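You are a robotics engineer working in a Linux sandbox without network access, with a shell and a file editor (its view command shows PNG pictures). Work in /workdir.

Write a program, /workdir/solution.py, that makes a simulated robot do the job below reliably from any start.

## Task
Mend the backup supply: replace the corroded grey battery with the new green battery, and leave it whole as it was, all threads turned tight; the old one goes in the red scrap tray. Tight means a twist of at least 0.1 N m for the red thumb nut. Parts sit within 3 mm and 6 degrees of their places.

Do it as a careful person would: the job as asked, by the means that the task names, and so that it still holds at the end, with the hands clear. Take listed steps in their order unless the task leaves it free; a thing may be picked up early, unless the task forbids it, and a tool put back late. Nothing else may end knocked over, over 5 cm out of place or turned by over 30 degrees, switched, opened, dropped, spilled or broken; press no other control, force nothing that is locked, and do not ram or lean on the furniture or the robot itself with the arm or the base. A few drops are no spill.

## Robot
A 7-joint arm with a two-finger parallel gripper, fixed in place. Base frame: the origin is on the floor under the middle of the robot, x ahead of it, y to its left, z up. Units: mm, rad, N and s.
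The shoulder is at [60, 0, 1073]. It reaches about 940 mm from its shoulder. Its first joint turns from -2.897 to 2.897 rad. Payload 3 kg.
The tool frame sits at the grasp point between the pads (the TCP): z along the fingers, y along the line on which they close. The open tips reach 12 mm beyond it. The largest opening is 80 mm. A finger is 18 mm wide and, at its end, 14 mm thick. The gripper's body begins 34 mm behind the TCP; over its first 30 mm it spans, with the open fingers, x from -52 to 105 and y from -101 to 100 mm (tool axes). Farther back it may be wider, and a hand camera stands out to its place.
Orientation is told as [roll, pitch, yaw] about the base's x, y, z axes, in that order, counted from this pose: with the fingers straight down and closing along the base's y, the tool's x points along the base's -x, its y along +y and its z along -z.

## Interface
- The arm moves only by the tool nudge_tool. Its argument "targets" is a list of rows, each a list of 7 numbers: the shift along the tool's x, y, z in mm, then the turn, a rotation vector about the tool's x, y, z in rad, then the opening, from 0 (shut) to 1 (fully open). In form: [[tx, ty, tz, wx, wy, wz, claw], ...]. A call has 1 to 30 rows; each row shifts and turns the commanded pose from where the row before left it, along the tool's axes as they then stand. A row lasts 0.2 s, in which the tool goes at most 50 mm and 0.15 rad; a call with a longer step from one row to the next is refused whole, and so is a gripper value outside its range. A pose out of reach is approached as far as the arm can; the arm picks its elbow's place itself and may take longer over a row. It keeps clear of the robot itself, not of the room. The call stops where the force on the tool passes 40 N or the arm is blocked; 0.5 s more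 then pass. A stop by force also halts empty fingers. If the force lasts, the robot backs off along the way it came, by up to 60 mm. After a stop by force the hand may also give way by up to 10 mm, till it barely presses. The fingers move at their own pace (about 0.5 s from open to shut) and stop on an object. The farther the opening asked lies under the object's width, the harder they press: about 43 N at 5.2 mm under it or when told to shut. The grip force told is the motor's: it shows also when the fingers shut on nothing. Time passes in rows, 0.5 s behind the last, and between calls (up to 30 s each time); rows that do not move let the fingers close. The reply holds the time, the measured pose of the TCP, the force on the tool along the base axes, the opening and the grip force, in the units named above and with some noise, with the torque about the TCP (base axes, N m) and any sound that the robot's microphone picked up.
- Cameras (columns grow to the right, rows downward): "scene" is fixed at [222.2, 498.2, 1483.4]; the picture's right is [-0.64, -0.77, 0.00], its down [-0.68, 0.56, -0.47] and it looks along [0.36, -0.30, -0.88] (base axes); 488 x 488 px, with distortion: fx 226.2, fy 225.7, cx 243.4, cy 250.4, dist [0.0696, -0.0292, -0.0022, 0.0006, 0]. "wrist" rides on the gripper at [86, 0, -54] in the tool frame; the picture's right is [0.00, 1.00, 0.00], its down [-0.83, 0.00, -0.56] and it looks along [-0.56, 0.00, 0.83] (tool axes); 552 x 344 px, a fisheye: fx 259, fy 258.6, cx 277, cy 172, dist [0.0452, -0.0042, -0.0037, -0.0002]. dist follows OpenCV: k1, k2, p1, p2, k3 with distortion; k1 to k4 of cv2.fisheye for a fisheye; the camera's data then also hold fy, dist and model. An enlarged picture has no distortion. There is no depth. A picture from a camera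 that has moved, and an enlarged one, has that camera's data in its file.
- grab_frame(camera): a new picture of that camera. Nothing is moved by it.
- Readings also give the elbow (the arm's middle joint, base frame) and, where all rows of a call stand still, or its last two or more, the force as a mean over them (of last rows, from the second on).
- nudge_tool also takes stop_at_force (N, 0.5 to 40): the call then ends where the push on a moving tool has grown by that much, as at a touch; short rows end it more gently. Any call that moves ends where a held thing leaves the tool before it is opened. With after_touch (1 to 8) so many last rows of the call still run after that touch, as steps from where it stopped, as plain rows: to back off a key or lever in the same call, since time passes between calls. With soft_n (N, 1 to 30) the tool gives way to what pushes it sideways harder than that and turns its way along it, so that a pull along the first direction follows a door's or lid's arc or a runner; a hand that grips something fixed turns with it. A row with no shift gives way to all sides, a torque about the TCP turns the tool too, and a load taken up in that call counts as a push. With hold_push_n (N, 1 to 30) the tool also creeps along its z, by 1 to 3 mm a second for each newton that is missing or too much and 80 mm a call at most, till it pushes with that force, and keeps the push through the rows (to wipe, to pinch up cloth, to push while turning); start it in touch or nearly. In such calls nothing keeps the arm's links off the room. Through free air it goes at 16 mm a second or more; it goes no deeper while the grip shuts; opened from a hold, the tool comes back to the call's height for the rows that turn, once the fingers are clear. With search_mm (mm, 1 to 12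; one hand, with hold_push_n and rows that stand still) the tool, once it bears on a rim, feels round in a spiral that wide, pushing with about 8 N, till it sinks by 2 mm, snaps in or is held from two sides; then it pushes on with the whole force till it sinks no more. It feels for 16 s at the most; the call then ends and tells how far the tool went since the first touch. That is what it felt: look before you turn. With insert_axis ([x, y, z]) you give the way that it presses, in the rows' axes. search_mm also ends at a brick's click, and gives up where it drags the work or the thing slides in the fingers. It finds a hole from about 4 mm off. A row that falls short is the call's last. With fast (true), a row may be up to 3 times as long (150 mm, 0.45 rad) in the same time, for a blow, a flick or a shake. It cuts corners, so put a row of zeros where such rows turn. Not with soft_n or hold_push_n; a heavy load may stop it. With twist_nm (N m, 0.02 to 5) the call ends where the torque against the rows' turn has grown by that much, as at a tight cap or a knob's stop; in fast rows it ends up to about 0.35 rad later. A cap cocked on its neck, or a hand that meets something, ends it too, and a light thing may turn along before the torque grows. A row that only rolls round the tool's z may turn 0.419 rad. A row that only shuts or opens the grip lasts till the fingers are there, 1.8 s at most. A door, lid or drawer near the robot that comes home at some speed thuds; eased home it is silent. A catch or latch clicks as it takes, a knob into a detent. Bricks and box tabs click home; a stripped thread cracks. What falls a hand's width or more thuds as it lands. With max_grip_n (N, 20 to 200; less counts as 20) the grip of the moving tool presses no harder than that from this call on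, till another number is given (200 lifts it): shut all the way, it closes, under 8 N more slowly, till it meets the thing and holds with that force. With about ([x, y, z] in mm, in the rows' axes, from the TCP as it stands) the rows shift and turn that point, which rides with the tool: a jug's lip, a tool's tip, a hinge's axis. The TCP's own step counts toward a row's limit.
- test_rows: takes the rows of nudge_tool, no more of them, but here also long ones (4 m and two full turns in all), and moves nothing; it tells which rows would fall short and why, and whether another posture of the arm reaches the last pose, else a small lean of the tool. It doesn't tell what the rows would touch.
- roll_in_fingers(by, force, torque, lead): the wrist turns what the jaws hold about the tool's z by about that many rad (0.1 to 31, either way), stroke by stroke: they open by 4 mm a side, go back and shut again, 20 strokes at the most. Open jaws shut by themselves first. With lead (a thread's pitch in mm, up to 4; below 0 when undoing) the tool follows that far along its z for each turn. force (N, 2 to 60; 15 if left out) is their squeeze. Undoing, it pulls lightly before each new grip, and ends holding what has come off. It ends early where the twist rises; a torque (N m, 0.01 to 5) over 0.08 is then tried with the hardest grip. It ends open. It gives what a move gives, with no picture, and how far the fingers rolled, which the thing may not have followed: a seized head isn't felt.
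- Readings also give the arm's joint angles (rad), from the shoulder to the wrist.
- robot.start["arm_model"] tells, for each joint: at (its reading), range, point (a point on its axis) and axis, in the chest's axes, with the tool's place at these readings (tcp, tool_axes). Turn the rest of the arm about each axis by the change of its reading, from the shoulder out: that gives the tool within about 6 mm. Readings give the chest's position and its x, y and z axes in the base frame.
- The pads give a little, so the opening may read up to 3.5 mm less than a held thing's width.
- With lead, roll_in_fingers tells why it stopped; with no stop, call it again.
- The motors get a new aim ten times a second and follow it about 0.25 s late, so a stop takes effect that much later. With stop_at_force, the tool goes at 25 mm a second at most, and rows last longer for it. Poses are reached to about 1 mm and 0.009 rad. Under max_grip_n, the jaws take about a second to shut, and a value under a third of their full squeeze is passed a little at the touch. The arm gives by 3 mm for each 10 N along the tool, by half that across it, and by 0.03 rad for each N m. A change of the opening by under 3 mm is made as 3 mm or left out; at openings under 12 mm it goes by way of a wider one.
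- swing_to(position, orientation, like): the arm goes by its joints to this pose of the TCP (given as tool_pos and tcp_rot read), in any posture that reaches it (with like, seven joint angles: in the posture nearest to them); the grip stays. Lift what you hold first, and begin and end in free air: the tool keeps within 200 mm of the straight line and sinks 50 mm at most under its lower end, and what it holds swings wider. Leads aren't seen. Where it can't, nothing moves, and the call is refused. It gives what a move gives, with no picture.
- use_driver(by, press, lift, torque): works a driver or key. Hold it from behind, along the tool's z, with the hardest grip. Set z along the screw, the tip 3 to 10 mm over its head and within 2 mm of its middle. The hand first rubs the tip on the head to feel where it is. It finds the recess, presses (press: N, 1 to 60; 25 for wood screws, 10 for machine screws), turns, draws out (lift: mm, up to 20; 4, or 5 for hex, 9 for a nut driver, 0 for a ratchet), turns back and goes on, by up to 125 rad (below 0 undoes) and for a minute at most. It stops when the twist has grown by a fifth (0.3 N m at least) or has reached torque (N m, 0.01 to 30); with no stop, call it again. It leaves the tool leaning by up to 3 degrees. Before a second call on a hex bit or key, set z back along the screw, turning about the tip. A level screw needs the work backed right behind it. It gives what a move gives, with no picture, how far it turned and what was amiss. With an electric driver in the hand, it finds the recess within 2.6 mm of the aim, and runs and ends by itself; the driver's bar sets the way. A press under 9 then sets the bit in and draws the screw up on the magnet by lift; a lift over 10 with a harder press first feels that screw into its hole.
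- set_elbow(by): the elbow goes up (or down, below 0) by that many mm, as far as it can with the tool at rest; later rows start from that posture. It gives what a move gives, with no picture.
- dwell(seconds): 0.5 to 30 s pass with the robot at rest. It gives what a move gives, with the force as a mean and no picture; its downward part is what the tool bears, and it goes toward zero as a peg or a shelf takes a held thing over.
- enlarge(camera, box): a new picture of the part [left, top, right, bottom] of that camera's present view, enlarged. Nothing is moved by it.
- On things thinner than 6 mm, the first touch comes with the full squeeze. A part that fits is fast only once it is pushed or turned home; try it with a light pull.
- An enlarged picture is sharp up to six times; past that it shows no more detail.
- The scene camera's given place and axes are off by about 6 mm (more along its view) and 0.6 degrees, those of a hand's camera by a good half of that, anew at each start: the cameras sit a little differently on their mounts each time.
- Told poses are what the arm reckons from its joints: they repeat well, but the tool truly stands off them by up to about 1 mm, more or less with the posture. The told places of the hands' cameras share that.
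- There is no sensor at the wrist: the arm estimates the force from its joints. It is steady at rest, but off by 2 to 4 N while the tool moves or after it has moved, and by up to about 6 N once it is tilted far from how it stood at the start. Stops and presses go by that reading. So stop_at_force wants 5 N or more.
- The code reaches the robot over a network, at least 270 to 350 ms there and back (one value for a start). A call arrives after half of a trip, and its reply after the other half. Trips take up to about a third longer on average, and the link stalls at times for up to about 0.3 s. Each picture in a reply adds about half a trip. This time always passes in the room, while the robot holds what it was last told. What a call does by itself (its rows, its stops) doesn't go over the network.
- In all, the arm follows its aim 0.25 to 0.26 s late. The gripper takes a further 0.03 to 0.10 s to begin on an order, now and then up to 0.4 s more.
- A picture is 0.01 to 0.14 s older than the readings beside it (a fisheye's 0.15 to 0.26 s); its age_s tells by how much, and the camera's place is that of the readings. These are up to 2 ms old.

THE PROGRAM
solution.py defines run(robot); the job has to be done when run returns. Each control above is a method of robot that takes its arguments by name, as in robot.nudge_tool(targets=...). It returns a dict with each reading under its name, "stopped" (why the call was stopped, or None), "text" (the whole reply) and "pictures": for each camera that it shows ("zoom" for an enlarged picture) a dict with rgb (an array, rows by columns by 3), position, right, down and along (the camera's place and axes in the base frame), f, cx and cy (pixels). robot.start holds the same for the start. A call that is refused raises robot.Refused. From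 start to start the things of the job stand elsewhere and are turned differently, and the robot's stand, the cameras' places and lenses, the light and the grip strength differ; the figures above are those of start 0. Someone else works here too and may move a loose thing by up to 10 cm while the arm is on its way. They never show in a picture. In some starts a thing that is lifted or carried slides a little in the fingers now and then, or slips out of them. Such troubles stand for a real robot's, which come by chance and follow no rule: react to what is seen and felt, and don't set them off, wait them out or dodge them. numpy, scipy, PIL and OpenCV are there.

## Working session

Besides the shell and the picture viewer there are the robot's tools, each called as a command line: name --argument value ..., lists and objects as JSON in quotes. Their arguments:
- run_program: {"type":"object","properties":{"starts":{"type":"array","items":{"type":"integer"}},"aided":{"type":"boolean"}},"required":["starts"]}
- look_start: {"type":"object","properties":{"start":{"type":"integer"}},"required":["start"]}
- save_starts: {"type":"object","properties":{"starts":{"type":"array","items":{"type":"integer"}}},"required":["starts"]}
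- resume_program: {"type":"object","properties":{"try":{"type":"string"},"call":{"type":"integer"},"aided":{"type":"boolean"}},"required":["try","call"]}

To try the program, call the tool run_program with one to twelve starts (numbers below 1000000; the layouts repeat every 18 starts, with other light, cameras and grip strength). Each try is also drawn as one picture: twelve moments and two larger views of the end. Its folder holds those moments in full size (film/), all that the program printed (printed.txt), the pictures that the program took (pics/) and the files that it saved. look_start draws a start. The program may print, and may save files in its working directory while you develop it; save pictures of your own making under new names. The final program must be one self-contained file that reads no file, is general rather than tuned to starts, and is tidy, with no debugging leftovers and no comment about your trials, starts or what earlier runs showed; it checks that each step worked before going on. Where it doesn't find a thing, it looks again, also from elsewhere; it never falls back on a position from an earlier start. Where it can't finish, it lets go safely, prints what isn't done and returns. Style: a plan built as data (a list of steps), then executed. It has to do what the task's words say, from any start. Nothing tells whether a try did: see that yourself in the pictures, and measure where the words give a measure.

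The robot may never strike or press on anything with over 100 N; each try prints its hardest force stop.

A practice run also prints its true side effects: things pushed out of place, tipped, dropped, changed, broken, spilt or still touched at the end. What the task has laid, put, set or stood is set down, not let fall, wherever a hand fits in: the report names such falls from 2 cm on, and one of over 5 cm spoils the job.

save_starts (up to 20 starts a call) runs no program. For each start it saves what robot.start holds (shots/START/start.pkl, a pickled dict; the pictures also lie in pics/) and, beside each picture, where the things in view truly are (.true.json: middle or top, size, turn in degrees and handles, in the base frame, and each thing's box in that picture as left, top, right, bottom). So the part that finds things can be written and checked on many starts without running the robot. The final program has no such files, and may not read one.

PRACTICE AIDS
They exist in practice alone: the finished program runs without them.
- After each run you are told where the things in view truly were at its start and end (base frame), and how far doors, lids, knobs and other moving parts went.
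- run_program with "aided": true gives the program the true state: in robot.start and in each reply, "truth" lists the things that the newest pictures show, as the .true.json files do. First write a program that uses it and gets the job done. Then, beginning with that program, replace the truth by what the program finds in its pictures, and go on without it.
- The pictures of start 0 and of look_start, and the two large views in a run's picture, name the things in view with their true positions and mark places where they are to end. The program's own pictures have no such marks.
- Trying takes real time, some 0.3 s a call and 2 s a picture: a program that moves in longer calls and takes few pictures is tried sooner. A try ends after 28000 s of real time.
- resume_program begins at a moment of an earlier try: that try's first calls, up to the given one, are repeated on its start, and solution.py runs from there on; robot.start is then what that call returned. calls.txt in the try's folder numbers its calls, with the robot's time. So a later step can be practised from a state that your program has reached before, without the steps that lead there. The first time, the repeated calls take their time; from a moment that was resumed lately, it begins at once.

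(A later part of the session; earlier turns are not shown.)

```bash
cd /workdir && wc -l dev/*.py && cat dev/p1_geometry.py
```

```text
   55 dev/base.py
    6 dev/build.py
   93 dev/bundle.py
   72 dev/instrument.py
   32 dev/lib.py
   18 dev/mont.py
   10 dev/ov.py
  198 dev/p1_geometry.py
  284 dev/p2_vision.py
  114 dev/p3_arm.py
  226 dev/p4_workplace.py
  300 dev/p5_job.py
   20 dev/t1.py
   25 dev/t2.py
   17 dev/t3.py
   13 dev/t4.py
   20 dev/t5.py
    9 dev/t6.py
    7 dev/t7.py
    9 dev/tools.py
 1528 total
"""Replace the battery of the backup supply.

The parts are known by their shapes and colours. Each is found by matching its model to the
pictures, measured again just before it is touched, and measured once more in the fingers.
Poses are 4x4 matrices in the base frame; units are mm, rad and N.
"""
import functools
import itertools

import cv2
import numpy as np
from scipy import ndimage
from scipy.spatial import ConvexHull
from scipy.spatial.transform import Rotation

BENCH = 740.0
DOWN = np.diag([-1.0, 1.0, -1.0, 1.0])


# ---------------------------------------------------------------- geometry

def frame(position=(0, 0, 0), rotvec=(0, 0, 0)):
    pose = np.eye(4)
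    pose[:3, :3] = Rotation.from_rotvec(rotvec).as_matrix()
    pose[:3, 3] = position
    return pose


def shift(x=0.0, y=0.0, z=0.0):
    return frame((x, y, z))


def turn(x=0.0, y=0.0, z=0.0):
    return frame(rotvec=(x, y, z))


def standing(x, y, yaw, z=BENCH):
    return frame((x, y, z), (0, 0, yaw))


def inverse(pose):
    return np.linalg.inv(pose)


def carry(pose, points):
    return np.asarray(points, float) @ pose[:3, :3].T + pose[:3, 3]


def rotvec_of(pose):
    return Rotation.from_matrix(pose[:3, :3]).as_rotvec()


def heading(pose):
    return np.arctan2(pose[1, 0], pose[0, 0])


def tilt_of(pose):
    return np.arccos(np.clip(pose[2, 2], -1, 1))


def wrap(angle):
    return (angle + np.pi) % (2 * np.pi) - np.pi


def unit(vectors):
    return vectors / (np.linalg.norm(vectors, axis=-1, keepdims=True) + 1e-12)


def apart(a, b):
    """Distance and angle between two poses."""
    return np.linalg.norm(a[:3, 3] - b[:3, 3]), np.linalg.norm(rotvec_of(inverse(a) @ b))


# ---------------------------------------------------------------- models of the parts

TABLE, DARK, GREY, WHITE, RED, GREEN, YELLOW, BLUE, UNKNOWN = range(9)


class Solid:
    """A convex piece of one colour, with points sampled along its edges."""

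    def __init__(self, corners, colour, traced=True):
        self.corners = np.array(corners, float)
        self.colour, self.traced = colour, traced
        self.planes = np.unique(np.round(ConvexHull(self.corners).equations, 5) + 0.0, axis=0)
        on_plane = np.abs(self.corners @ self.planes[:, :3].T + self.planes[:, 3]) < 0.01
        samples = [np.zeros((0, 12))]
        for a, b in itertools.combinations(range(len(self.planes) if traced else 0), 2):
            ends = self.corners[on_plane[:, a] & on_plane[:, b]]
            if len(ends) != 2 or np.linalg.norm(ends[1] - ends[0]) < 0.8:
                continue
            count = int(np.ceil(np.linalg.norm(ends[1] - ends[0]) / 1.5))
            points = ends[0] + np.outer((np.arange(count) + 0.5) / count, ends[1] - ends[0])
            sides = np.r_[unit(ends[1] - ends[0]), self.planes[a, :3], self.planes[b, :3]]
            samples.append(np.c_[points, np.tile(sides, (count, 1))])
        self.edges = np.vstack(samples)

    def hit(self, origin, rays):
        """Distance along each ray to the solid (inf on a miss) and the normal there."""
        slope = rays @ self.planes[:, :3].T
        slope[np.abs(slope) < 1e-9] = 1e-9
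        t = -(origin @ self.planes[:, :3].T + self.planes[:, 3]) / slope
        entry = np.where(slope < 0, t, -np.inf)
        near, far = entry.max(1), np.where(slope > 0, t, np.inf).min(1)
        return np.where((near < far) & (near > 0), near, np.inf), self.planes[entry.argmax(1), :3]


def box(x, y, z, colour, bevel=0.0, traced=True):
    """A box between the given bounds; the bevel takes off its upper edges."""
    corners = list(itertools.product(x, y, (z[0], z[1] - bevel)))
    if bevel:
        corners += itertools.product((x[0] + bevel, x[1] - bevel), (y[0] + bevel, y[1] - bevel), z[1:])
    return Solid(corners, colour, traced)


def patch(x, y, z, colour, rounding=0.0):
    """A flat mark on a level face."""
    outline = list(itertools.product(x, y))
    if rounding:
        angles = (np.arange(16) + 0.5) * np.pi / 8
        outline = [((x[1] - rounding if np.cos(a) > 0 else x[0] + rounding) + 1.02 * rounding * np.cos(a),
                    (y[1] - rounding if np.sin(a) > 0 else y[0] + rounding) + 1.02 * rounding * np.sin(a))
                   for a in angles]
    return Solid([(*p, h) for p in outline for h in (z - 0.3, z + 0.1)], colour)


def lathe(x, profile, colour, sides=20):
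    """A body of revolution about an upright axis at (x, 0), from (radius, height) pairs."""
    angles = np.arange(sides) * 2 * np.pi / sides
    return Solid([(x + r * np.cos(a), r * np.sin(a), z) for r, z in profile for a in angles], colour)


def battery_shape(lid):
    return (box((-48.5, 48.5), (-21.5, 21.5), (43, 52), lid, bevel=1),
            box((-48, 48), (-21, 21), (0, 43), DARK),
            patch((-4, 40), (-8, 8), 52, WHITE),
            patch((-42, -22), (-19, -5), 52, RED),
            patch((-42, -22), (5, 19), 52, BLUE),
            box((-37, -27), (-14.5, -9.5), (52, 52.6), UNKNOWN, traced=False),
            box((-37, -27), (9.5, 14.5), (52, 52.6), UNKNOWN, traced=False),
            box((-35.5, 35.5), (-21.1, -21), (4, 39), UNKNOWN, traced=False))


SHAPES = {
    "supply": (box((-120, 120), (-62.2, 62.2), (0, 48), DARK),
               patch((70, 105), (-41.7, -8.7), 48, WHITE, rounding=10),
               patch((70, 105), (8.7, 41.7), 48, WHITE, rounding=10),
               box((-81.5, -62.5), (-39.5, -26.5), (48, 55), RED),
               box((-81.5, -62.5), (26.5, 39.5), (48, 55), BLUE),
               lathe(27, [(5, 48), (5, 92)], GREY, sides=12),
               lathe(27, [(3, 92), (3, 101.5), (1.8, 103)], GREY, sides=12)),
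    "cover": (box((-75, 75), (-51, 51), (0, 47), GREY),
              box((-33, 17), (-8, 8), (47, 65), GREY, bevel=2),
              lathe(57, [(3.5, 46.8), (3.5, 47.1)], DARK, sides=12)),
    "nut": (lathe(0, [(8, 0), (9, 1), (9, 13.5), (7.3, 15)], RED),),
    "link": (box((-9, 9), (-40, 40), (26, 41), YELLOW, bevel=2),
             box((-8, 8), (-39, -27.5), (8, 26), YELLOW),
             box((-8, 8), (27.5, 39), (8, 26), YELLOW),
             box((-6, 6), (-36, -30.5), (0, 8), UNKNOWN, traced=False),
             box((-6, 6), (30.5, 36), (0, 8), UNKNOWN, traced=False)),
    "old battery": battery_shape(GREY),
    "new battery": battery_shape(GREEN),
    "tray": (box((-61, 61), (-76, 76), (0, 4), RED, traced=False),
             box((-65, -61), (-80, 80), (0, 25), RED), box((61, 65), (-80, 80), (0, 25), RED),
             box((-65, 65), (-80, -76), (0, 25), RED), box((-65, 65), (76, 80), (0, 25), RED)),
}

SEATS = {"cover": shift(-30, 0, 48), "nut": shift(27, 0, 95), "link": shift(-72, 0, 48),
         "old battery": shift(-40, 0, 20), "new battery": shift(-40, 0, 20)}


@functools.lru_cache(maxsize=None)
def assembly(seated):
    """The supply as it looks with these parts in their seats."""
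    shown = [name for name in sorted(seated) if "cover" not in seated or name in ("cover", "nut")]
    return SHAPES["supply"] + tuple(Solid(carry(SEATS[name], solid.corners), solid.colour, solid.traced)
                                    for name in shown for solid in SHAPES[name])


@functools.lru_cache(maxsize=None)
def finger_shape(opening):
    """What the fingers hide, in the tool frame."""
    sections = [[(7.5, 0.5, 15, 11), (7.5, 0.5, 15, -9)], [(8, 6, 16, -1), (9, 18, 33, -22), (10, 16, 34, -45)]]
    return tuple(Solid([(x, side * (opening / 2 + y), z) for half, near, far, z in piece
                        for x in (-half, half) for y in (near, far)], UNKNOWN, traced=False)
                 for piece in sections for side in (-1, 1))


def corners_of(solids):
    return np.vstack([solid.corners for solid in solids])


@functools.lru_cache(maxsize=None)
def ball_of(solids):
    """Centre and radius of a ball round the solids."""
    corners = corners_of(solids)
    centre = (corners.min(0) + corners.max(0)) / 2
    return centre, np.linalg.norm(corners - centre, axis=1).max()
```

```bash
cd /workdir && cat dev/p2_vision.py dev/p3_arm.py
```

```text
# ---------------------------------------------------------------- pictures

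PAINT = np.array([[130, 160, 135], [52, 52, 54], [125, 127, 130], [205, 205, 195], [150, 38, 36],
                  [38, 120, 58], [180, 140, 25], [48, 85, 150], [110, 110, 110]], float)
TINT_SPREAD = np.array([0.065, 0.13, 0.075, 0.08, 0.3, 0.24, 0.3, 0.25])
BRIGHTNESS = np.array([[70, 190], [0, 70], [62, 175], [165, 300], [25, 125], [28, 120], [50, 160], [45, 160]])


def tint_of(rgb):
    """Red and blue against green, whatever the brightness."""
    logs = np.log(rgb + 10)
    return logs[..., ::2] - logs[..., 1:2]


def level_of(rgb):
    return np.log(rgb.mean(-1, keepdims=True) + 10)


class View:
    """A picture with its camera. `mount` corrects the told camera pose, in the camera's axes."""

    def __init__(self, picture, mount=None):
        self.told = np.eye(4)
        axes = np.array([picture["right"], picture["down"], picture["along"]], float).T
        self.told[:3, :3] = Rotation.from_matrix(axes).as_matrix()
        self.told[:3, 3] = picture["position"]
        self.remount(np.eye(4) if mount is None else mount)
        self.focal = np.array([picture["f"], picture.get("fy", picture["f"])], float)
        self.centre = np.array([picture["cx"], picture["cy"]], float)
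        self.fisheye = picture.get("model") == "fisheye"
        self.dist = np.array(picture.get("dist", np.zeros(5)), float)
        self.raw = np.asarray(picture["rgb"], np.float32)
        self.height, self.width = self.raw.shape[:2]
        self.rgb = cv2.GaussianBlur(self.raw, (0, 0), 0.6)
        self.hand = []
        self.balance()

    def remount(self, mount):
        self.pose = self.told @ mount
        self.eye = self.pose[:3, 3]

    def distort(self, xy):
        r2 = np.minimum((xy ** 2).sum(-1, keepdims=True), 100.0 if self.fisheye else 3.0)
        if self.fisheye:
            radius = np.linalg.norm(xy, axis=-1, keepdims=True) + 1e-9
            theta = np.arctan(radius)
            return xy / radius * theta * np.polyval(np.r_[self.dist[3::-1], 1], theta ** 2)
        k1, k2, p1, p2, k3 = self.dist
        x, y = xy[..., :1], xy[..., 1:]
        skew = np.concatenate([2 * p1 * x * y + p2 * (r2 + 2 * x * x), p1 * (r2 + 2 * y * y) + 2 * p2 * x * y], -1)
        return xy * (1 + r2 * (k1 + r2 * (k2 + r2 * k3))) + skew

    def project(self, points):
        local = (points - self.eye) @ self.pose[:3, :3]
        xy = np.clip(local[..., :2] / np.maximum(local[..., 2:], 1e-3), -8, 8)
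        return np.where(local[..., 2:] > 1, self.distort(xy) * self.focal + self.centre, -1000.0)

    def rays(self, pixels):
        goal = (np.asarray(pixels, float) - self.centre) / self.focal
        if self.fisheye:
            radius = np.linalg.norm(goal, axis=-1, keepdims=True) + 1e-9
            theta = radius
            for _ in range(6):
                theta = radius / np.polyval(np.r_[self.dist[3::-1], 1], np.minimum(theta, 1.5) ** 2)
            local = np.concatenate([goal / radius * np.sin(theta), np.cos(theta)], -1)
        else:
            xy = goal
            for _ in range(12):
                xy = xy + 0.8 * (goal - self.distort(xy))
            local = np.concatenate([xy, np.ones_like(xy[..., :1])], -1)
        return unit(local) @ self.pose[:3, :3].T

    def inside(self, pixels, margin=2):
        ok = ((pixels >= margin) & (pixels <= np.array([self.width, self.height]) - 1 - margin)).all(-1)
        if self.fisheye:
            ok &= np.linalg.norm(pixels - self.centre, axis=-1) < 0.5 * self.width - margin
        return ok

    def sample(self, pixels):
        flat = pixels.reshape(len(pixels), -1, 2).astype(np.float32)
        colours = cv2.remap(self.rgb, flat, None, cv2.INTER_LINEAR, borderMode=cv2.BORDER_REPLICATE)
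        return colours.reshape(*pixels.shape[:-1], 3)

    def balance(self):
        """Take out exposure and colour cast, by the pale green of the bench."""
        pixels = np.mgrid[:self.width:4, :self.height:4].reshape(2, -1).T
        rays, rgb = self.rays(pixels), self.rgb[pixels[:, 1], pixels[:, 0]]
        spots = self.eye + rays * (BENCH - self.eye[2]) / np.minimum(rays[:, 2:], -1e-3)
        rgb = rgb[(np.linalg.norm(spots[:, :2], axis=1) < 1100) & (rgb[:, 1] > 70)]
        tint = tint_of(rgb)
        rgb = rgb[(tint.sum(1) < -0.2) & (tint.max(1) < -0.02) & (tint.min(1) > -0.45)]
        if len(rgb) > 150:
            self.rgb *= (PAINT[TABLE] / np.median(rgb, axis=0)).astype(np.float32)

    def colours(self, points):
        """How likely each colour is where these points are seen, and whether they are in sight."""
        pixels = self.project(points)
        rgb = self.sample(pixels)
        off = np.linalg.norm(tint_of(rgb)[..., None, :] - tint_of(PAINT[:UNKNOWN]), axis=-1) / TINT_SPREAD
        level = level_of(rgb)
        dim = (level - np.clip(level, *np.log(BRIGHTNESS.T + 10))) / 0.12
        likely = np.exp(-0.5 * (off ** 2 + dim ** 2))
        sight = self.inside(pixels)
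        sight[sight] = cast(self.eye, unit(points[sight] - self.eye), self.hand)[3] < 0
        return (likely / (likely.sum(-1, keepdims=True) + 0.03)).astype(np.float32), sight


def cast(origin, rays, bodies):
    """Trace rays through (solids, pose) bodies to the bench: depth, colour, upward normal, body."""
    depth = np.where(rays[:, 2] < -1e-3, (BENCH - origin[..., 2]) / np.minimum(rays[:, 2], -1e-3), 1e5)
    colour = np.where(depth < 1e5, TABLE, UNKNOWN)
    upward, owner = np.ones(len(rays)), np.full(len(rays), -1)
    for index, (solids, pose) in enumerate(bodies):
        start, along = carry(inverse(pose), origin), rays @ pose[:3, :3]
        for solid in solids:
            centre, radius = ball_of((solid,))
            close = np.flatnonzero((along @ (centre - start)) ** 2 > np.sum((centre - start) ** 2) - radius ** 2)
            t, normal = solid.hit(start, along[close])
            nearer = t < depth[close]
            hits = close[nearer]
            depth[hits], colour[hits], owner[hits] = t[nearer], solid.colour, index
            upward[hits] = normal[nearer] @ pose[2, :3]
    return depth, colour, upward, owner


# ---------------------------------------------------------------- measuring by edges

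class Outline:
    """The edges of a body that a view should show, and where the picture has them."""

    def __init__(self, view, solids, pose, others):
        self.view = view
        edges = np.vstack([solid.edges for solid in solids])
        toward = carry(inverse(pose), view.eye) - edges[:, :3]
        front_a, front_b = (toward * edges[:, 6:9]).sum(1) > 0, (toward * edges[:, 9:]).sum(1) > 0
        sharp = (edges[:, 6:9] * edges[:, 9:]).sum(1) < 0.5
        traced = (front_a != front_b) | (front_a & front_b & sharp)
        edges = edges[traced]
        points = carry(pose, edges[:, :3])
        pixels = view.project(points)
        _, spaced = np.unique(np.floor(pixels / 2.5), axis=0, return_index=True)
        keep = spaced[view.inside(pixels[spaced], 4)]
        edges, points, pixels = edges[keep], points[keep], pixels[keep]
        tangent = unit(view.project(points + 0.2 * edges[:, 3:6] @ pose[:3, :3].T) - pixels)
        normal = tangent[:, ::-1] * [1, -1]
        rays = np.vstack([unit(points - view.eye), view.rays(pixels - 2 * normal), view.rays(pixels + 2 * normal)])
        depth, colour, upward, owner = (a.reshape(3, -1) for a in cast(view.eye, rays, [(solids, pose)] + others))
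        distance = np.linalg.norm(points - view.eye, axis=1)
        shade = PAINT[colour] * (0.62 + 0.38 * np.clip(upward, 0, 1))[..., None]
        tint, level = tint_of(PAINT[colour[2]]) - tint_of(PAINT[colour[1]]), level_of(shade[2]) - level_of(shade[1])
        crease = (front_a & front_b)[traced][keep] & (colour[1] != DARK)
        level = np.where(crease[:, None], level, level - np.clip(level, -0.45, 0.45))
        step = np.c_[2 * tint, level]
        hidden = (depth[0] < distance - 0.6) | ((owner[1:] > 0) & (depth[1:] < distance - 3)).any(0)
        keep = ~hidden & (np.linalg.norm(step, axis=1) > 0.2) & (colour[1:] != UNKNOWN).all(0)
        self.points, self.normal, self.step = edges[keep, :3], normal[keep], step[keep]
        self.scale = view.focal[0] / distance[keep]

    def search(self, pose, reach):
        """Look along each edge's normal, `reach` mm either way, for the expected change of colour."""
        self.pixels = self.view.project(carry(pose, self.points))
        self.found = np.zeros(len(self.points), bool)
        if not len(self.points):
            return
        span = np.clip(reach * self.scale, 2.0, 20.0)[:, None]
        offsets = np.arange(-span.max() - 2, span.max() + 2.01, 0.5)
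        line = self.pixels[:, None] + offsets[:, None] * self.normal[:, None]
        side = self.normal[:, None, ::-1] * [1, -1]
        profile = sum(self.view.sample(line + k * side) for k in (-1, 0, 1)) / 3
        offsets, size = offsets[3:-3], np.linalg.norm(profile[:, 4:-2] - profile[:, 2:-4], axis=2)
        look = np.concatenate([2 * tint_of(profile), level_of(profile)], -1)
        share = ((look[:, 6:] - look[:, :-6]) * self.step[:, None]).sum(2) / (self.step ** 2).sum(1, keepdims=True)
        peak = (size > np.roll(size, 1, 1)) & (size >= np.roll(size, -1, 1)) & (np.abs(offsets) < span)
        merit = peak * (share > 0.15) * (size > 2.5) * np.minimum(share, 0.6) * np.exp(-(offsets / span) ** 2)
        rows, best = np.arange(len(size)), np.clip(merit.argmax(1), 1, size.shape[1] - 2)
        a, b, c = (size[rows, best + k] for k in (-1, 0, 1))
        offset = offsets[best] + 0.25 * np.clip((a - c) / np.minimum(a - 2 * b + c, -1e-6), -1, 1)
        self.pixels = self.pixels + offset[:, None] * self.normal
        self.found = merit.max(1) > 0
        self.weight = self.found * np.clip(b / 15, 0.2, 1)

    def misses(self, pose):
        return ((self.view.project(carry(pose, self.points)) - self.pixels) * self.normal).sum(1)

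    def support(self, pose):
        """The share of the expected edges that lie where the pose puts them."""
        return float(np.mean(self.found & (np.abs(self.misses(pose)) < 1.0))) if len(self.points) else 0.0


def solve(misses, weight, start, sigma, width):
    """Robust least squares, with a normal prior of the given sigma about zero."""
    x = start.copy()
    for _ in range(3):
        r = misses(x)
        slope = np.array([(misses(x + 1e-3 * d) - r) / 1e-3 for d in np.diag(sigma)]).T
        w = 0.5 * weight / (1 + (r / width) ** 2) ** 2
        normal = slope.T @ (slope * w[:, None]) + np.eye(len(x))
        x -= sigma * np.linalg.solve(normal, slope.T @ (w * r) + x / sigma)
    return x


def fit(view, solids, pose, others, sigma, reach=4.0, axes=None):
    """Refine a pose on a picture; `sigma` is its freedom along and about `axes`, upright by default."""
    x, sigma = np.zeros(6), np.array(sigma, float)
    axes = frame(pose[:3, 3]) if axes is None else axes

    def moved(x):
        return axes @ frame(x[:3], x[3:]) @ inverse(axes) @ pose

    for share in (1.0, 1.0, 0.5, 0.25, 0.0):
        outline = Outline(view, solids, moved(x), others)
        outline.search(moved(x), share * reach)
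        if outline.found.sum() < 12:
            return pose, 0.0
        width = max(0.8, 0.7 * share * reach * np.median(outline.scale))
        x = solve(lambda x: outline.misses(moved(x)), outline.weight, x, sigma, width)
    return moved(x), outline.support(moved(x))


# ---------------------------------------------------------------- finding by colour

def lattice(centre, cell, count):
    """A level square of points, `count` cells to each side of the centre."""
    steps = np.arange(-count, count + 1) * cell
    return np.stack(np.meshgrid(centre[0] + steps, centre[1] + steps, centre[2], indexing="ij"), -1)[:, :, 0]


def stencil(view, solids, pose, cell, others=()):
    """A level lattice through a body, and the weight of each colour that should be seen at its points."""
    centre, radius = ball_of(solids)
    points = lattice(carry(pose, centre), cell, int(1.15 * radius / cell) + 4)
    rays = unit(points - view.eye).reshape(-1, 3)
    _, colour, _, owner = (a.reshape(points.shape[:2]) for a in cast(view.eye, rays, [(solids, pose), *others]))
    around = ndimage.binary_dilation(owner == 0, iterations=3) & (owner < 0)
    masks = np.stack([around] + [(owner == 0) & (colour == k) for k in range(1, UNKNOWN)], -1)
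    weights = masks / np.sqrt(masks.sum((0, 1)) + 5)
    return points, (weights / max(weights.sum(), 1e-6)).astype(np.float32)


def likeness(view, solids, pose, others):
    """How well the colours fit a body at this pose, and the share of it that is in sight."""
    points, weights = stencil(view, solids, pose, ball_of(solids)[1] / 22, others)
    colours, sight = view.colours(points)
    seen = weights[sight].sum()
    return float((weights * colours)[sight].sum() / max(seen, 1e-6)), float(seen)


def seeds(view, solids, rest, around, radius):
    """Places where a blob of the body's colours and size lies on the bench."""
    centre, size = ball_of(solids)
    cell = max(size / 7, radius / 110)
    points = lattice((*around[:2], carry(rest, centre)[2]), cell, int((radius + size) / cell))
    colours, sight = view.colours(points)
    colours *= sight[..., None]
    own = colours[..., sorted({solid.colour for solid in solids} - {UNKNOWN})]
    own = np.prod([ndimage.gaussian_filter(layer, 0.4 * size / cell) + 0.02 for layer in own.transpose(2, 0, 1)], 0)
    bench = ndimage.gaussian_filter(colours[..., TABLE], 1.1 * size / cell)
    merit = own * bench ** 2 * (np.linalg.norm(points[..., :2] - around[:2], axis=-1) < radius)
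    peaks = (merit == ndimage.maximum_filter(merit, int(size / cell) + 1)) & (merit > 0.02 * merit.max())
    return points[peaks][np.argsort(-merit[peaks])[:5]]


def candidates(view, solids, rest, around, radius):
    """Rough poses of a body that lies as `rest` does but is turned and shifted on the bench, best first."""
    centre, size = ball_of(solids)
    cell, found = size / 16, []
    for seed in seeds(view, solids, rest, around, radius):
        colours, sight = view.colours(lattice(seed, cell, int(1.15 * size / cell) + 16))
        colours[~sight] = 0.4
        poses, scores = [], []
        for yaw in np.arange(36) * np.pi / 18:
            pose = turn(z=yaw) @ rest
            pose[:2, 3] += seed[:2] - carry(pose, centre)[:2]
            weights = stencil(view, solids, pose, cell)[1]
            score = sum(cv2.matchTemplate(colours[..., k], weights[..., k], cv2.TM_CCORR)
                        for k in np.flatnonzero(weights.any((0, 1))))
            best = np.array(np.unravel_index(score.argmax(), score.shape))
            poses.append(shift(*(best - len(score) // 2) * cell) @ pose)
            scores.append(score.max())
        peaks = np.flatnonzero(scores == ndimage.maximum_filter1d(scores, 7, mode="wrap"))
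        found += [(scores[k], poses[k]) for k in peaks]
    return sorted(found, key=lambda entry: -entry[0])


# ---------------------------------------------------------------- the arm

class Trouble(Exception):
    """Something went wrong that another attempt may mend."""


def lean_and_yaw(tool):
    """Split a tool pose into its lean from straight down (a rotation vector) and its yaw."""
    lean = unit(np.cross([0, 0, -1], tool[:3, 2])) * np.arccos(np.clip(-tool[2, 2], -1, 1))
    return lean, heading(turn(*-lean) @ tool @ DOWN)


def raised(pose, by):
    return shift(z=by) @ pose


class Arm:
    WRIST_BACK, WRIST_IN, STRETCH = 207.0, 88.0, 719.0

    def __init__(self, robot):
        self.robot, self.reading = robot, robot.start
        model = robot.start["arm_model"]
        self.shoulder = np.add(robot.start["chest position"], model["point"][1])
        self.roll_middle, self.roll_half = np.mean(model["range"][6]), np.ptp(model["range"][6]) / 2
        self.opening = self.width

    def call(self, control, **arguments):
        try:
            reply = getattr(self.robot, control)(**arguments)
        except self.robot.Refused as refusal:
            raise Trouble(f"{control} was refused: {refusal}")
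        if "tool_pos" in reply:
            self.reading = reply
        return reply

    @property
    def pose(self):
        return frame(self.reading["tool_pos"], Rotation.from_euler("xyz", self.reading["tcp_rot"]).as_rotvec()) @ DOWN

    @property
    def width(self):
        return self.reading["width"]

    def bearing(self, point):
        return np.arctan2(point[1] - self.shoulder[1], point[0] - self.shoulder[0])

    def roll_at(self, tool):
        """About where the last joint stands at this pose, from the middle of its range."""
        return wrap(self.bearing(tool[:3, 3]) - lean_and_yaw(tool)[1] - self.roll_middle)

    def strain(self, tool):
        """How near a pose is to the arm's limits: 0 well inside them, inf beyond."""
        flange = tool[:3, 3] - self.WRIST_BACK * tool[:3, 2] - self.shoulder
        outward = unit(flange - (flange @ tool[:3, 2]) * tool[:3, 2])
        stretch = np.linalg.norm(flange - self.WRIST_IN * outward)
        spare, roll = min(self.STRETCH - stretch, stretch - 230), self.roll_half - abs(self.roll_at(tool))
        return np.inf if spare < 3 or roll < 0.2 else max(30 - spare, 0) / 8 + 6 * max(0.6 - roll, 0)

    def rows_to(self, goal, pace, eased):
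        """Rows along a straight line, turning the way that the last joint allows."""
        start = self.pose
        (lean, yaw), (end_lean, end_yaw) = lean_and_yaw(start), lean_and_yaw(goal)
        swing = wrap(end_yaw - yaw)
        if abs(swing) > 0.3:
            roll = self.reading["joint angles"][6] - self.roll_middle
            rough = wrap(self.bearing(goal[:3, 3]) - self.bearing(start[:3, 3])) + roll - self.roll_at(goal)
            swing = rough + wrap(swing - rough)
        way = goal[:3, 3] - start[:3, 3]
        count = max(np.linalg.norm(way) / pace, (abs(swing) + np.linalg.norm(end_lean - lean)) / 0.14, 0.5)
        count = int(np.ceil(count * (1.5 if eased else 1)))
        legs = int(np.ceil(count / 30))
        leg, part = np.divmod(np.linspace(0, legs, legs * int(np.ceil(count / legs)) + 1), 1)
        shares = (leg + (part ** 2 * (3 - 2 * part) if eased else part)) / legs
        poses = [frame(start[:3, 3] + s * way, lean + s * (end_lean - lean)) @ turn(z=yaw + s * swing) @ DOWN
                 for s in shares]
        steps = [inverse(a) @ b for a, b in zip(poses, poses[1:])]
        return [[*step[:3, 3], *rotvec_of(step)] for step in steps]

    def send(self, rows, **options):
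        """Run rows at the present opening; tells whether the arm was stopped."""
        for chunk in np.array_split(np.array(rows, float), int(np.ceil(len(rows) / 30))):
            reply = self.call("nudge_tool", targets=[row + [self.opening / 80] for row in chunk.tolist()], **options)
            if reply["stopped"]:
                return True
            if any("out of reach" in key for key in reply):
                raise Trouble("the pose is out of reach")
        return False

    def move(self, goal, pace=35.0):
        if self.send(self.rows_to(goal, pace, eased=True)):
            raise Trouble(f"the move was stopped: {self.reading['stopped']}")

    def trim(self, goal, point=(0, 0, 0)):
        """Take out what is left of the way to a pose, as it shows at this point of the tool."""
        for _ in range(3):
            error = carry(goal, point) - carry(self.pose, point)
            if apart(self.pose, goal)[1] > 0.018:
                self.move(goal, pace=10.0)
            elif np.linalg.norm(error * [1, 1, 0.5]) > 0.55:
                self.move(shift(*error) @ self.pose, pace=10.0)

    def feel(self, goal, force=8.0, pace=5.0):
        """Go slowly toward a pose; tells whether something was touched on the way."""
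        return self.send(self.rows_to(goal, pace, eased=False), stop_at_force=force)

    def press(self, force, rows, **options):
        """Stand still and push along the fingers, giving way sideways."""
        self.send(np.zeros((rows, 6)), hold_push_n=force, soft_n=3, **options)

    def grip(self, opening):
        self.opening = opening
        self.send(np.zeros((1, 6)))
```

```bash
cd /workdir && cat dev/p4_workplace.py
```

```text
# ---------------------------------------------------------------- what is where

CLEAR = BENCH + 130.0
CELL, CELLS = 10.0, 110
ON_BENCH = (6, 6, 0.3, 0.001, 0.001, 0.06)
UNCALIBRATED = (10, 10, 10, 0.01, 0.01, 0.05)
HELD_FAST = (0.3, 0.3, 0.2, 0.001, 0.002, 0.003)
HELD_SLIPPED = (3, 0.4, 3, 0.004, 0.06, 0.006)
MOUNT = (4, 4, 10, 0.006, 0.006, 0.006)
UPRIGHT = shift(z=BENCH)
HAND = np.array([(x, y, -34) for x in range(-52, 106, 26) for y in range(-100, 101, 25)], float)


def cell_of(points):
    return tuple(np.moveaxis(np.clip(np.round(points[..., :2] / CELL).astype(int) + CELLS, 0, 2 * CELLS), -1, 0))


class Workplace:
    """Keeps track of the parts and of the bare bench."""

    def __init__(self, arm):
        self.arm = arm
        self.mount, self.freedom = np.eye(4), UNCALIBRATED
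        self.loose = {}
        self.seated = frozenset({"old battery", "link", "cover", "nut"})
        self.held, self.in_hand = None, None
        self.cells = lattice((0, 0, BENCH), CELL, CELLS)
        self.bare, self.seen = np.zeros((2, *self.cells.shape[:2]))

    def pose(self, name):
        if name == self.held:
            return self.arm.pose @ self.in_hand
        return self.loose["supply"] @ SEATS[name] if name in self.seated else self.loose[name]

    def shape(self, name):
        return assembly(self.seated) if name == "supply" else SHAPES[name]

    def bodies(self, but=None):
        return [(self.shape(name), pose) for name, pose in self.loose.items() if name != but]

    def clear_above(self, tool):
        """The pose over this one at which the fingers and what they hold pass over all parts."""
        points = np.vstack([[(0, 0, 15)], carry(self.in_hand, corners_of(SHAPES[self.held]))] if self.held
                           else [(0, 0, 15)])
        return raised(tool, max(CLEAR - carry(tool, points)[:, 2].min(), 0))

    def travel(self, goal):
        """Go up, then across to the pose over the goal."""
        here, there = self.arm.pose, self.clear_above(goal)
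        if apart(here, self.clear_above(here))[0] > 8:
            self.arm.move(self.clear_above(here), pace=20.0)
        self.arm.move(there)

    # Looking

    def photograph(self):
        """A wrist picture; what the fingers hold is measured in it."""
        view = View(self.arm.call("grab_frame", camera="wrist")["pictures"]["wrist"], self.mount)
        view.hand = [(finger_shape(round(self.arm.width)), self.arm.pose)]
        if self.held:
            self.measure_held(view)
            view.hand.append((SHAPES[self.held], self.pose(self.held)))
        self.chart(view)
        return view

    def measure_held(self, view):
        tool, solids, others = self.arm.pose, SHAPES[self.held], view.hand + self.bodies()
        best = (0, None)
        for freedom, reach in ((HELD_FAST, 1.0), (HELD_SLIPPED, 3.0), (HELD_SLIPPED, 9.0)):
            pose, support = fit(view, solids, self.pose(self.held), others, freedom, reach, tool)
            best = (support, pose) if support > best[0] + 0.1 else best
        if best[0] < 0.35:
            raise Trouble(f"the {self.held} is not seen in the fingers")
        self.in_hand = inverse(tool) @ best[1]

    def match(self, view, name, pose, reach):
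        """Fit a part near a pose: how well it fits, and the pose."""
        solids, others = self.shape(name), self.bodies(but=name) + view.hand
        pose, support = fit(view, solids, standing(*pose[:2, 3], heading(pose)), others, self.freedom, reach)
        like, seen = likeness(view, solids, pose, others)
        return (support * like if seen > 0.15 else 0.0), pose

    def spot(self, view, name, around=None, radius=140.0):
        """Find a part in a wrist picture: where it was, or else near a point."""
        last = self.loose.get(name)
        quality, pose = (0.0, None) if last is None else self.match(view, name, last, 4.0)
        if quality < 0.55:
            around = last[:3, 3] if around is None else around
            fits = [self.match(view, name, rough, 12.0)
                    for _, rough in candidates(view, self.shape(name), UPRIGHT, around, radius)[:4]]
            quality, pose = max([(quality, pose)] + fits,
                                key=lambda entry: entry[0] - (0 if last is None else 0.04 * apart(entry[1], last)[1]))
        if quality > 0.35:
            self.loose[name] = pose
        return quality > 0.35

    def sightings(self, view, name):
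        """Rough poses of things in a scene picture that look like a part, best first."""
        poses = []
        for score, pose in candidates(view, self.shape(name), UPRIGHT, self.arm.shoulder, 950.0):
            if score > 0.42 and all(apart(pose, other)[0] > 100 for other in poses):
                poses.append(pose)
        return poses

    def places_to_look(self, name):
        """Where the part was last, where the scene camera sees its like, then all round."""
        if name in self.loose:
            yield self.loose[name][:3, 3]
        for _ in range(2):
            view = View(self.arm.call("grab_frame", camera="scene")["pictures"]["scene"])
            yield from (pose[:3, 3] for pose in self.sightings(view, name)[:2])
            for side in (0, 0.5, -0.5, 1.0, -1.0):
                bearing = self.arm.bearing(view.eye + 900 * view.pose[:3, 2]) + side
                yield self.arm.shoulder + 600 * np.array([np.cos(bearing), np.sin(bearing), 0])

    def vantage(self, point):
        """A pose that shows this point of the bench, beside what the fingers hold."""
        bearing = self.arm.bearing(point) - (0.3 if self.held else 0)
        distance = np.clip(np.linalg.norm((point - self.arm.shoulder)[:2]) - 50, 350, 700)
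        return standing(*self.arm.shoulder[:2], bearing, BENCH + 220) @ shift(distance) @ DOWN

    def find(self, name):
        for point in self.places_to_look(name):
            self.travel(self.vantage(point))
            if self.spot(self.photograph(), name, point, 260.0):
                return
        raise Trouble(f"the {name} is not found")

    def stays(self, name):
        """Measure a part anew; tells whether it is about where it was."""
        name = "supply" if name in self.seated else name
        before = self.loose[name]
        if not self.spot(self.photograph(), name):
            self.find(name)
            return False
        distance, angle = apart(before, self.loose[name])
        return distance < 5 and angle < 0.06

    def calibrate(self):
        """Find how the wrist camera sits, from pictures of the supply taken from all round."""
        views, outlines, solids = [], [], self.shape("supply")
        for side, height in ((-1.3, 205), (0.2, 175), (1.7, 205), (3.1, 175)):
            x, y = self.loose["supply"][:2, 3]
            self.travel(standing(x, y, self.arm.bearing((x, y)) + side, BENCH + height) @ shift(10) @ DOWN)
            view = self.photograph()
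            if not self.spot(view, "supply"):
                raise Trouble("the supply is not where it was seen")
            pose = self.loose["supply"]
            views.append(view)
            outlines.append(Outline(view, solids, pose, view.hand))
            outlines[-1].search(pose, 0)

        def place(x):
            for view in views:
                view.remount(frame(x[:3], x[3:6]))
            return standing(*(x[6:] + [*last[:2, 3], heading(last)]))

        def misses(x):
            pose = place(x)
            return np.concatenate([outline.misses(pose) for outline in outlines])

        last, x, sigma = pose, np.zeros(9), np.r_[MOUNT, 20, 20, 0.1]
        for width in (30, 8, 2, 0.8, 0.8):
            x = solve(misses, np.concatenate([outline.weight for outline in outlines]), x, sigma, width)
        pose = place(x)
        if min(outline.support(pose) for outline in outlines) < 0.45:
            raise Trouble("the pictures of the supply do not agree")
        self.mount, self.freedom, self.loose["supply"] = frame(x[:3], x[3:6]), ON_BENCH, pose
        self.bare[:], self.seen[:] = 0, 0
        for view in views:
            self.chart(view)

    # Room on the bench

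    def chart(self, view):
        """Note where this picture shows bare bench; near and recent pictures count most."""
        distance = np.linalg.norm(self.cells - view.eye, axis=-1)
        near = (distance < 650) & view.inside(view.project(self.cells))
        if near.any():
            points, unhidden = self.cells[near], near.copy()
            colours, sight = view.colours(points)
            unhidden[near] = sight & (cast(view.eye, unit(points - view.eye), self.bodies())[3] < 0)
            sight = ndimage.binary_erosion(unhidden, np.ones((3, 3)))[near]
            weight, kept = sight * (300 / distance[near]) ** 3, np.where(sight, 0.7, 1)
            self.bare[near] = kept * self.bare[near] + weight * colours[:, TABLE]
            self.seen[near] = kept * self.seen[near] + weight

    def heights(self, but=None):
        """Maps of the bench: how high things may stand on it, and how far it is to the next thing or edge."""
        known, own = np.zeros((2, *self.bare.shape), np.float32)
        for name, pose in self.loose.items():
            for corners in sorted((carry(pose, s.corners) for s in self.shape(name)), key=lambda c: c[:, 2].max()):
                outline = cv2.convexHull(np.stack(cell_of(corners)[::-1], -1).astype(np.int32))
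                cv2.fillConvexPoly(own if name == but else known, outline, corners[:, 2].max() - BENCH)
        free = ((self.bare > 0.6 * self.seen) | (own > 0)) & (known == 0)
        beyond_edge = np.any([free[cell_of(share * self.cells)] for share in np.linspace(0.3, 1, 30)], axis=0)
        strange = ndimage.distance_transform_edt(~free & (known == 0) & beyond_edge)
        return BENCH + np.maximum(known, np.minimum(1.9 * CELL * strange, 280)), CELL * ndimage.distance_transform_edt(free)

    def awkwardness(self, tool, roof):
        """The strain on the arm at a pose, plus how close the hand comes to things."""
        points = carry(tool, HAND)
        return self.arm.strain(tool) + max(10 - (points[:, 2] - roof[cell_of(points)]).min(), 0) / 6

    def parking(self, grasps):
        """A roomy place nearby to stand the held part on, where each of these grasps can be made."""
        roof, room = self.heights()
        now, corners = self.pose(self.held), corners_of(SHAPES[self.held])
        footprint = np.array(list(itertools.product(*np.linspace(corners.min(0), corners.max(0), 5).T[:2], [0])))
        reach = np.linalg.norm(self.cells[..., :2] - self.arm.shoulder[:2], axis=-1)
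        spots = self.cells[::2, ::2][((room > 30) & (reach > 350) & (reach < 760))[::2, ::2]]
        options = []
        for swing in np.arange(-5, 7) * np.pi / 6:
            margin = room[cell_of(spots[:, None] + carry(turn(z=heading(now) + swing), footprint))].min(1)
            cost = (100 - np.minimum(margin, 100)) ** 2 / 900 + np.linalg.norm(spots - now[:3, 3], axis=1) / 120
            for k in np.argsort(cost)[:25]:
                pose = standing(*spots[k, :2], heading(now) + swing)
                extra = sum(self.awkwardness(pose @ grasp, roof) for grasp in grasps)
                extra += 0.4 * abs(self.arm.roll_at(pose @ grasps[0]) - self.arm.roll_at(self.arm.pose))
                options.append((cost[k] + extra if margin[k] > 20 else np.inf, pose))
        cost, pose = min(options, key=lambda entry: entry[0], default=(np.inf, None))
        if cost == np.inf:
            raise Trouble(f"there is no room to put the {self.held} down")
        return pose
```

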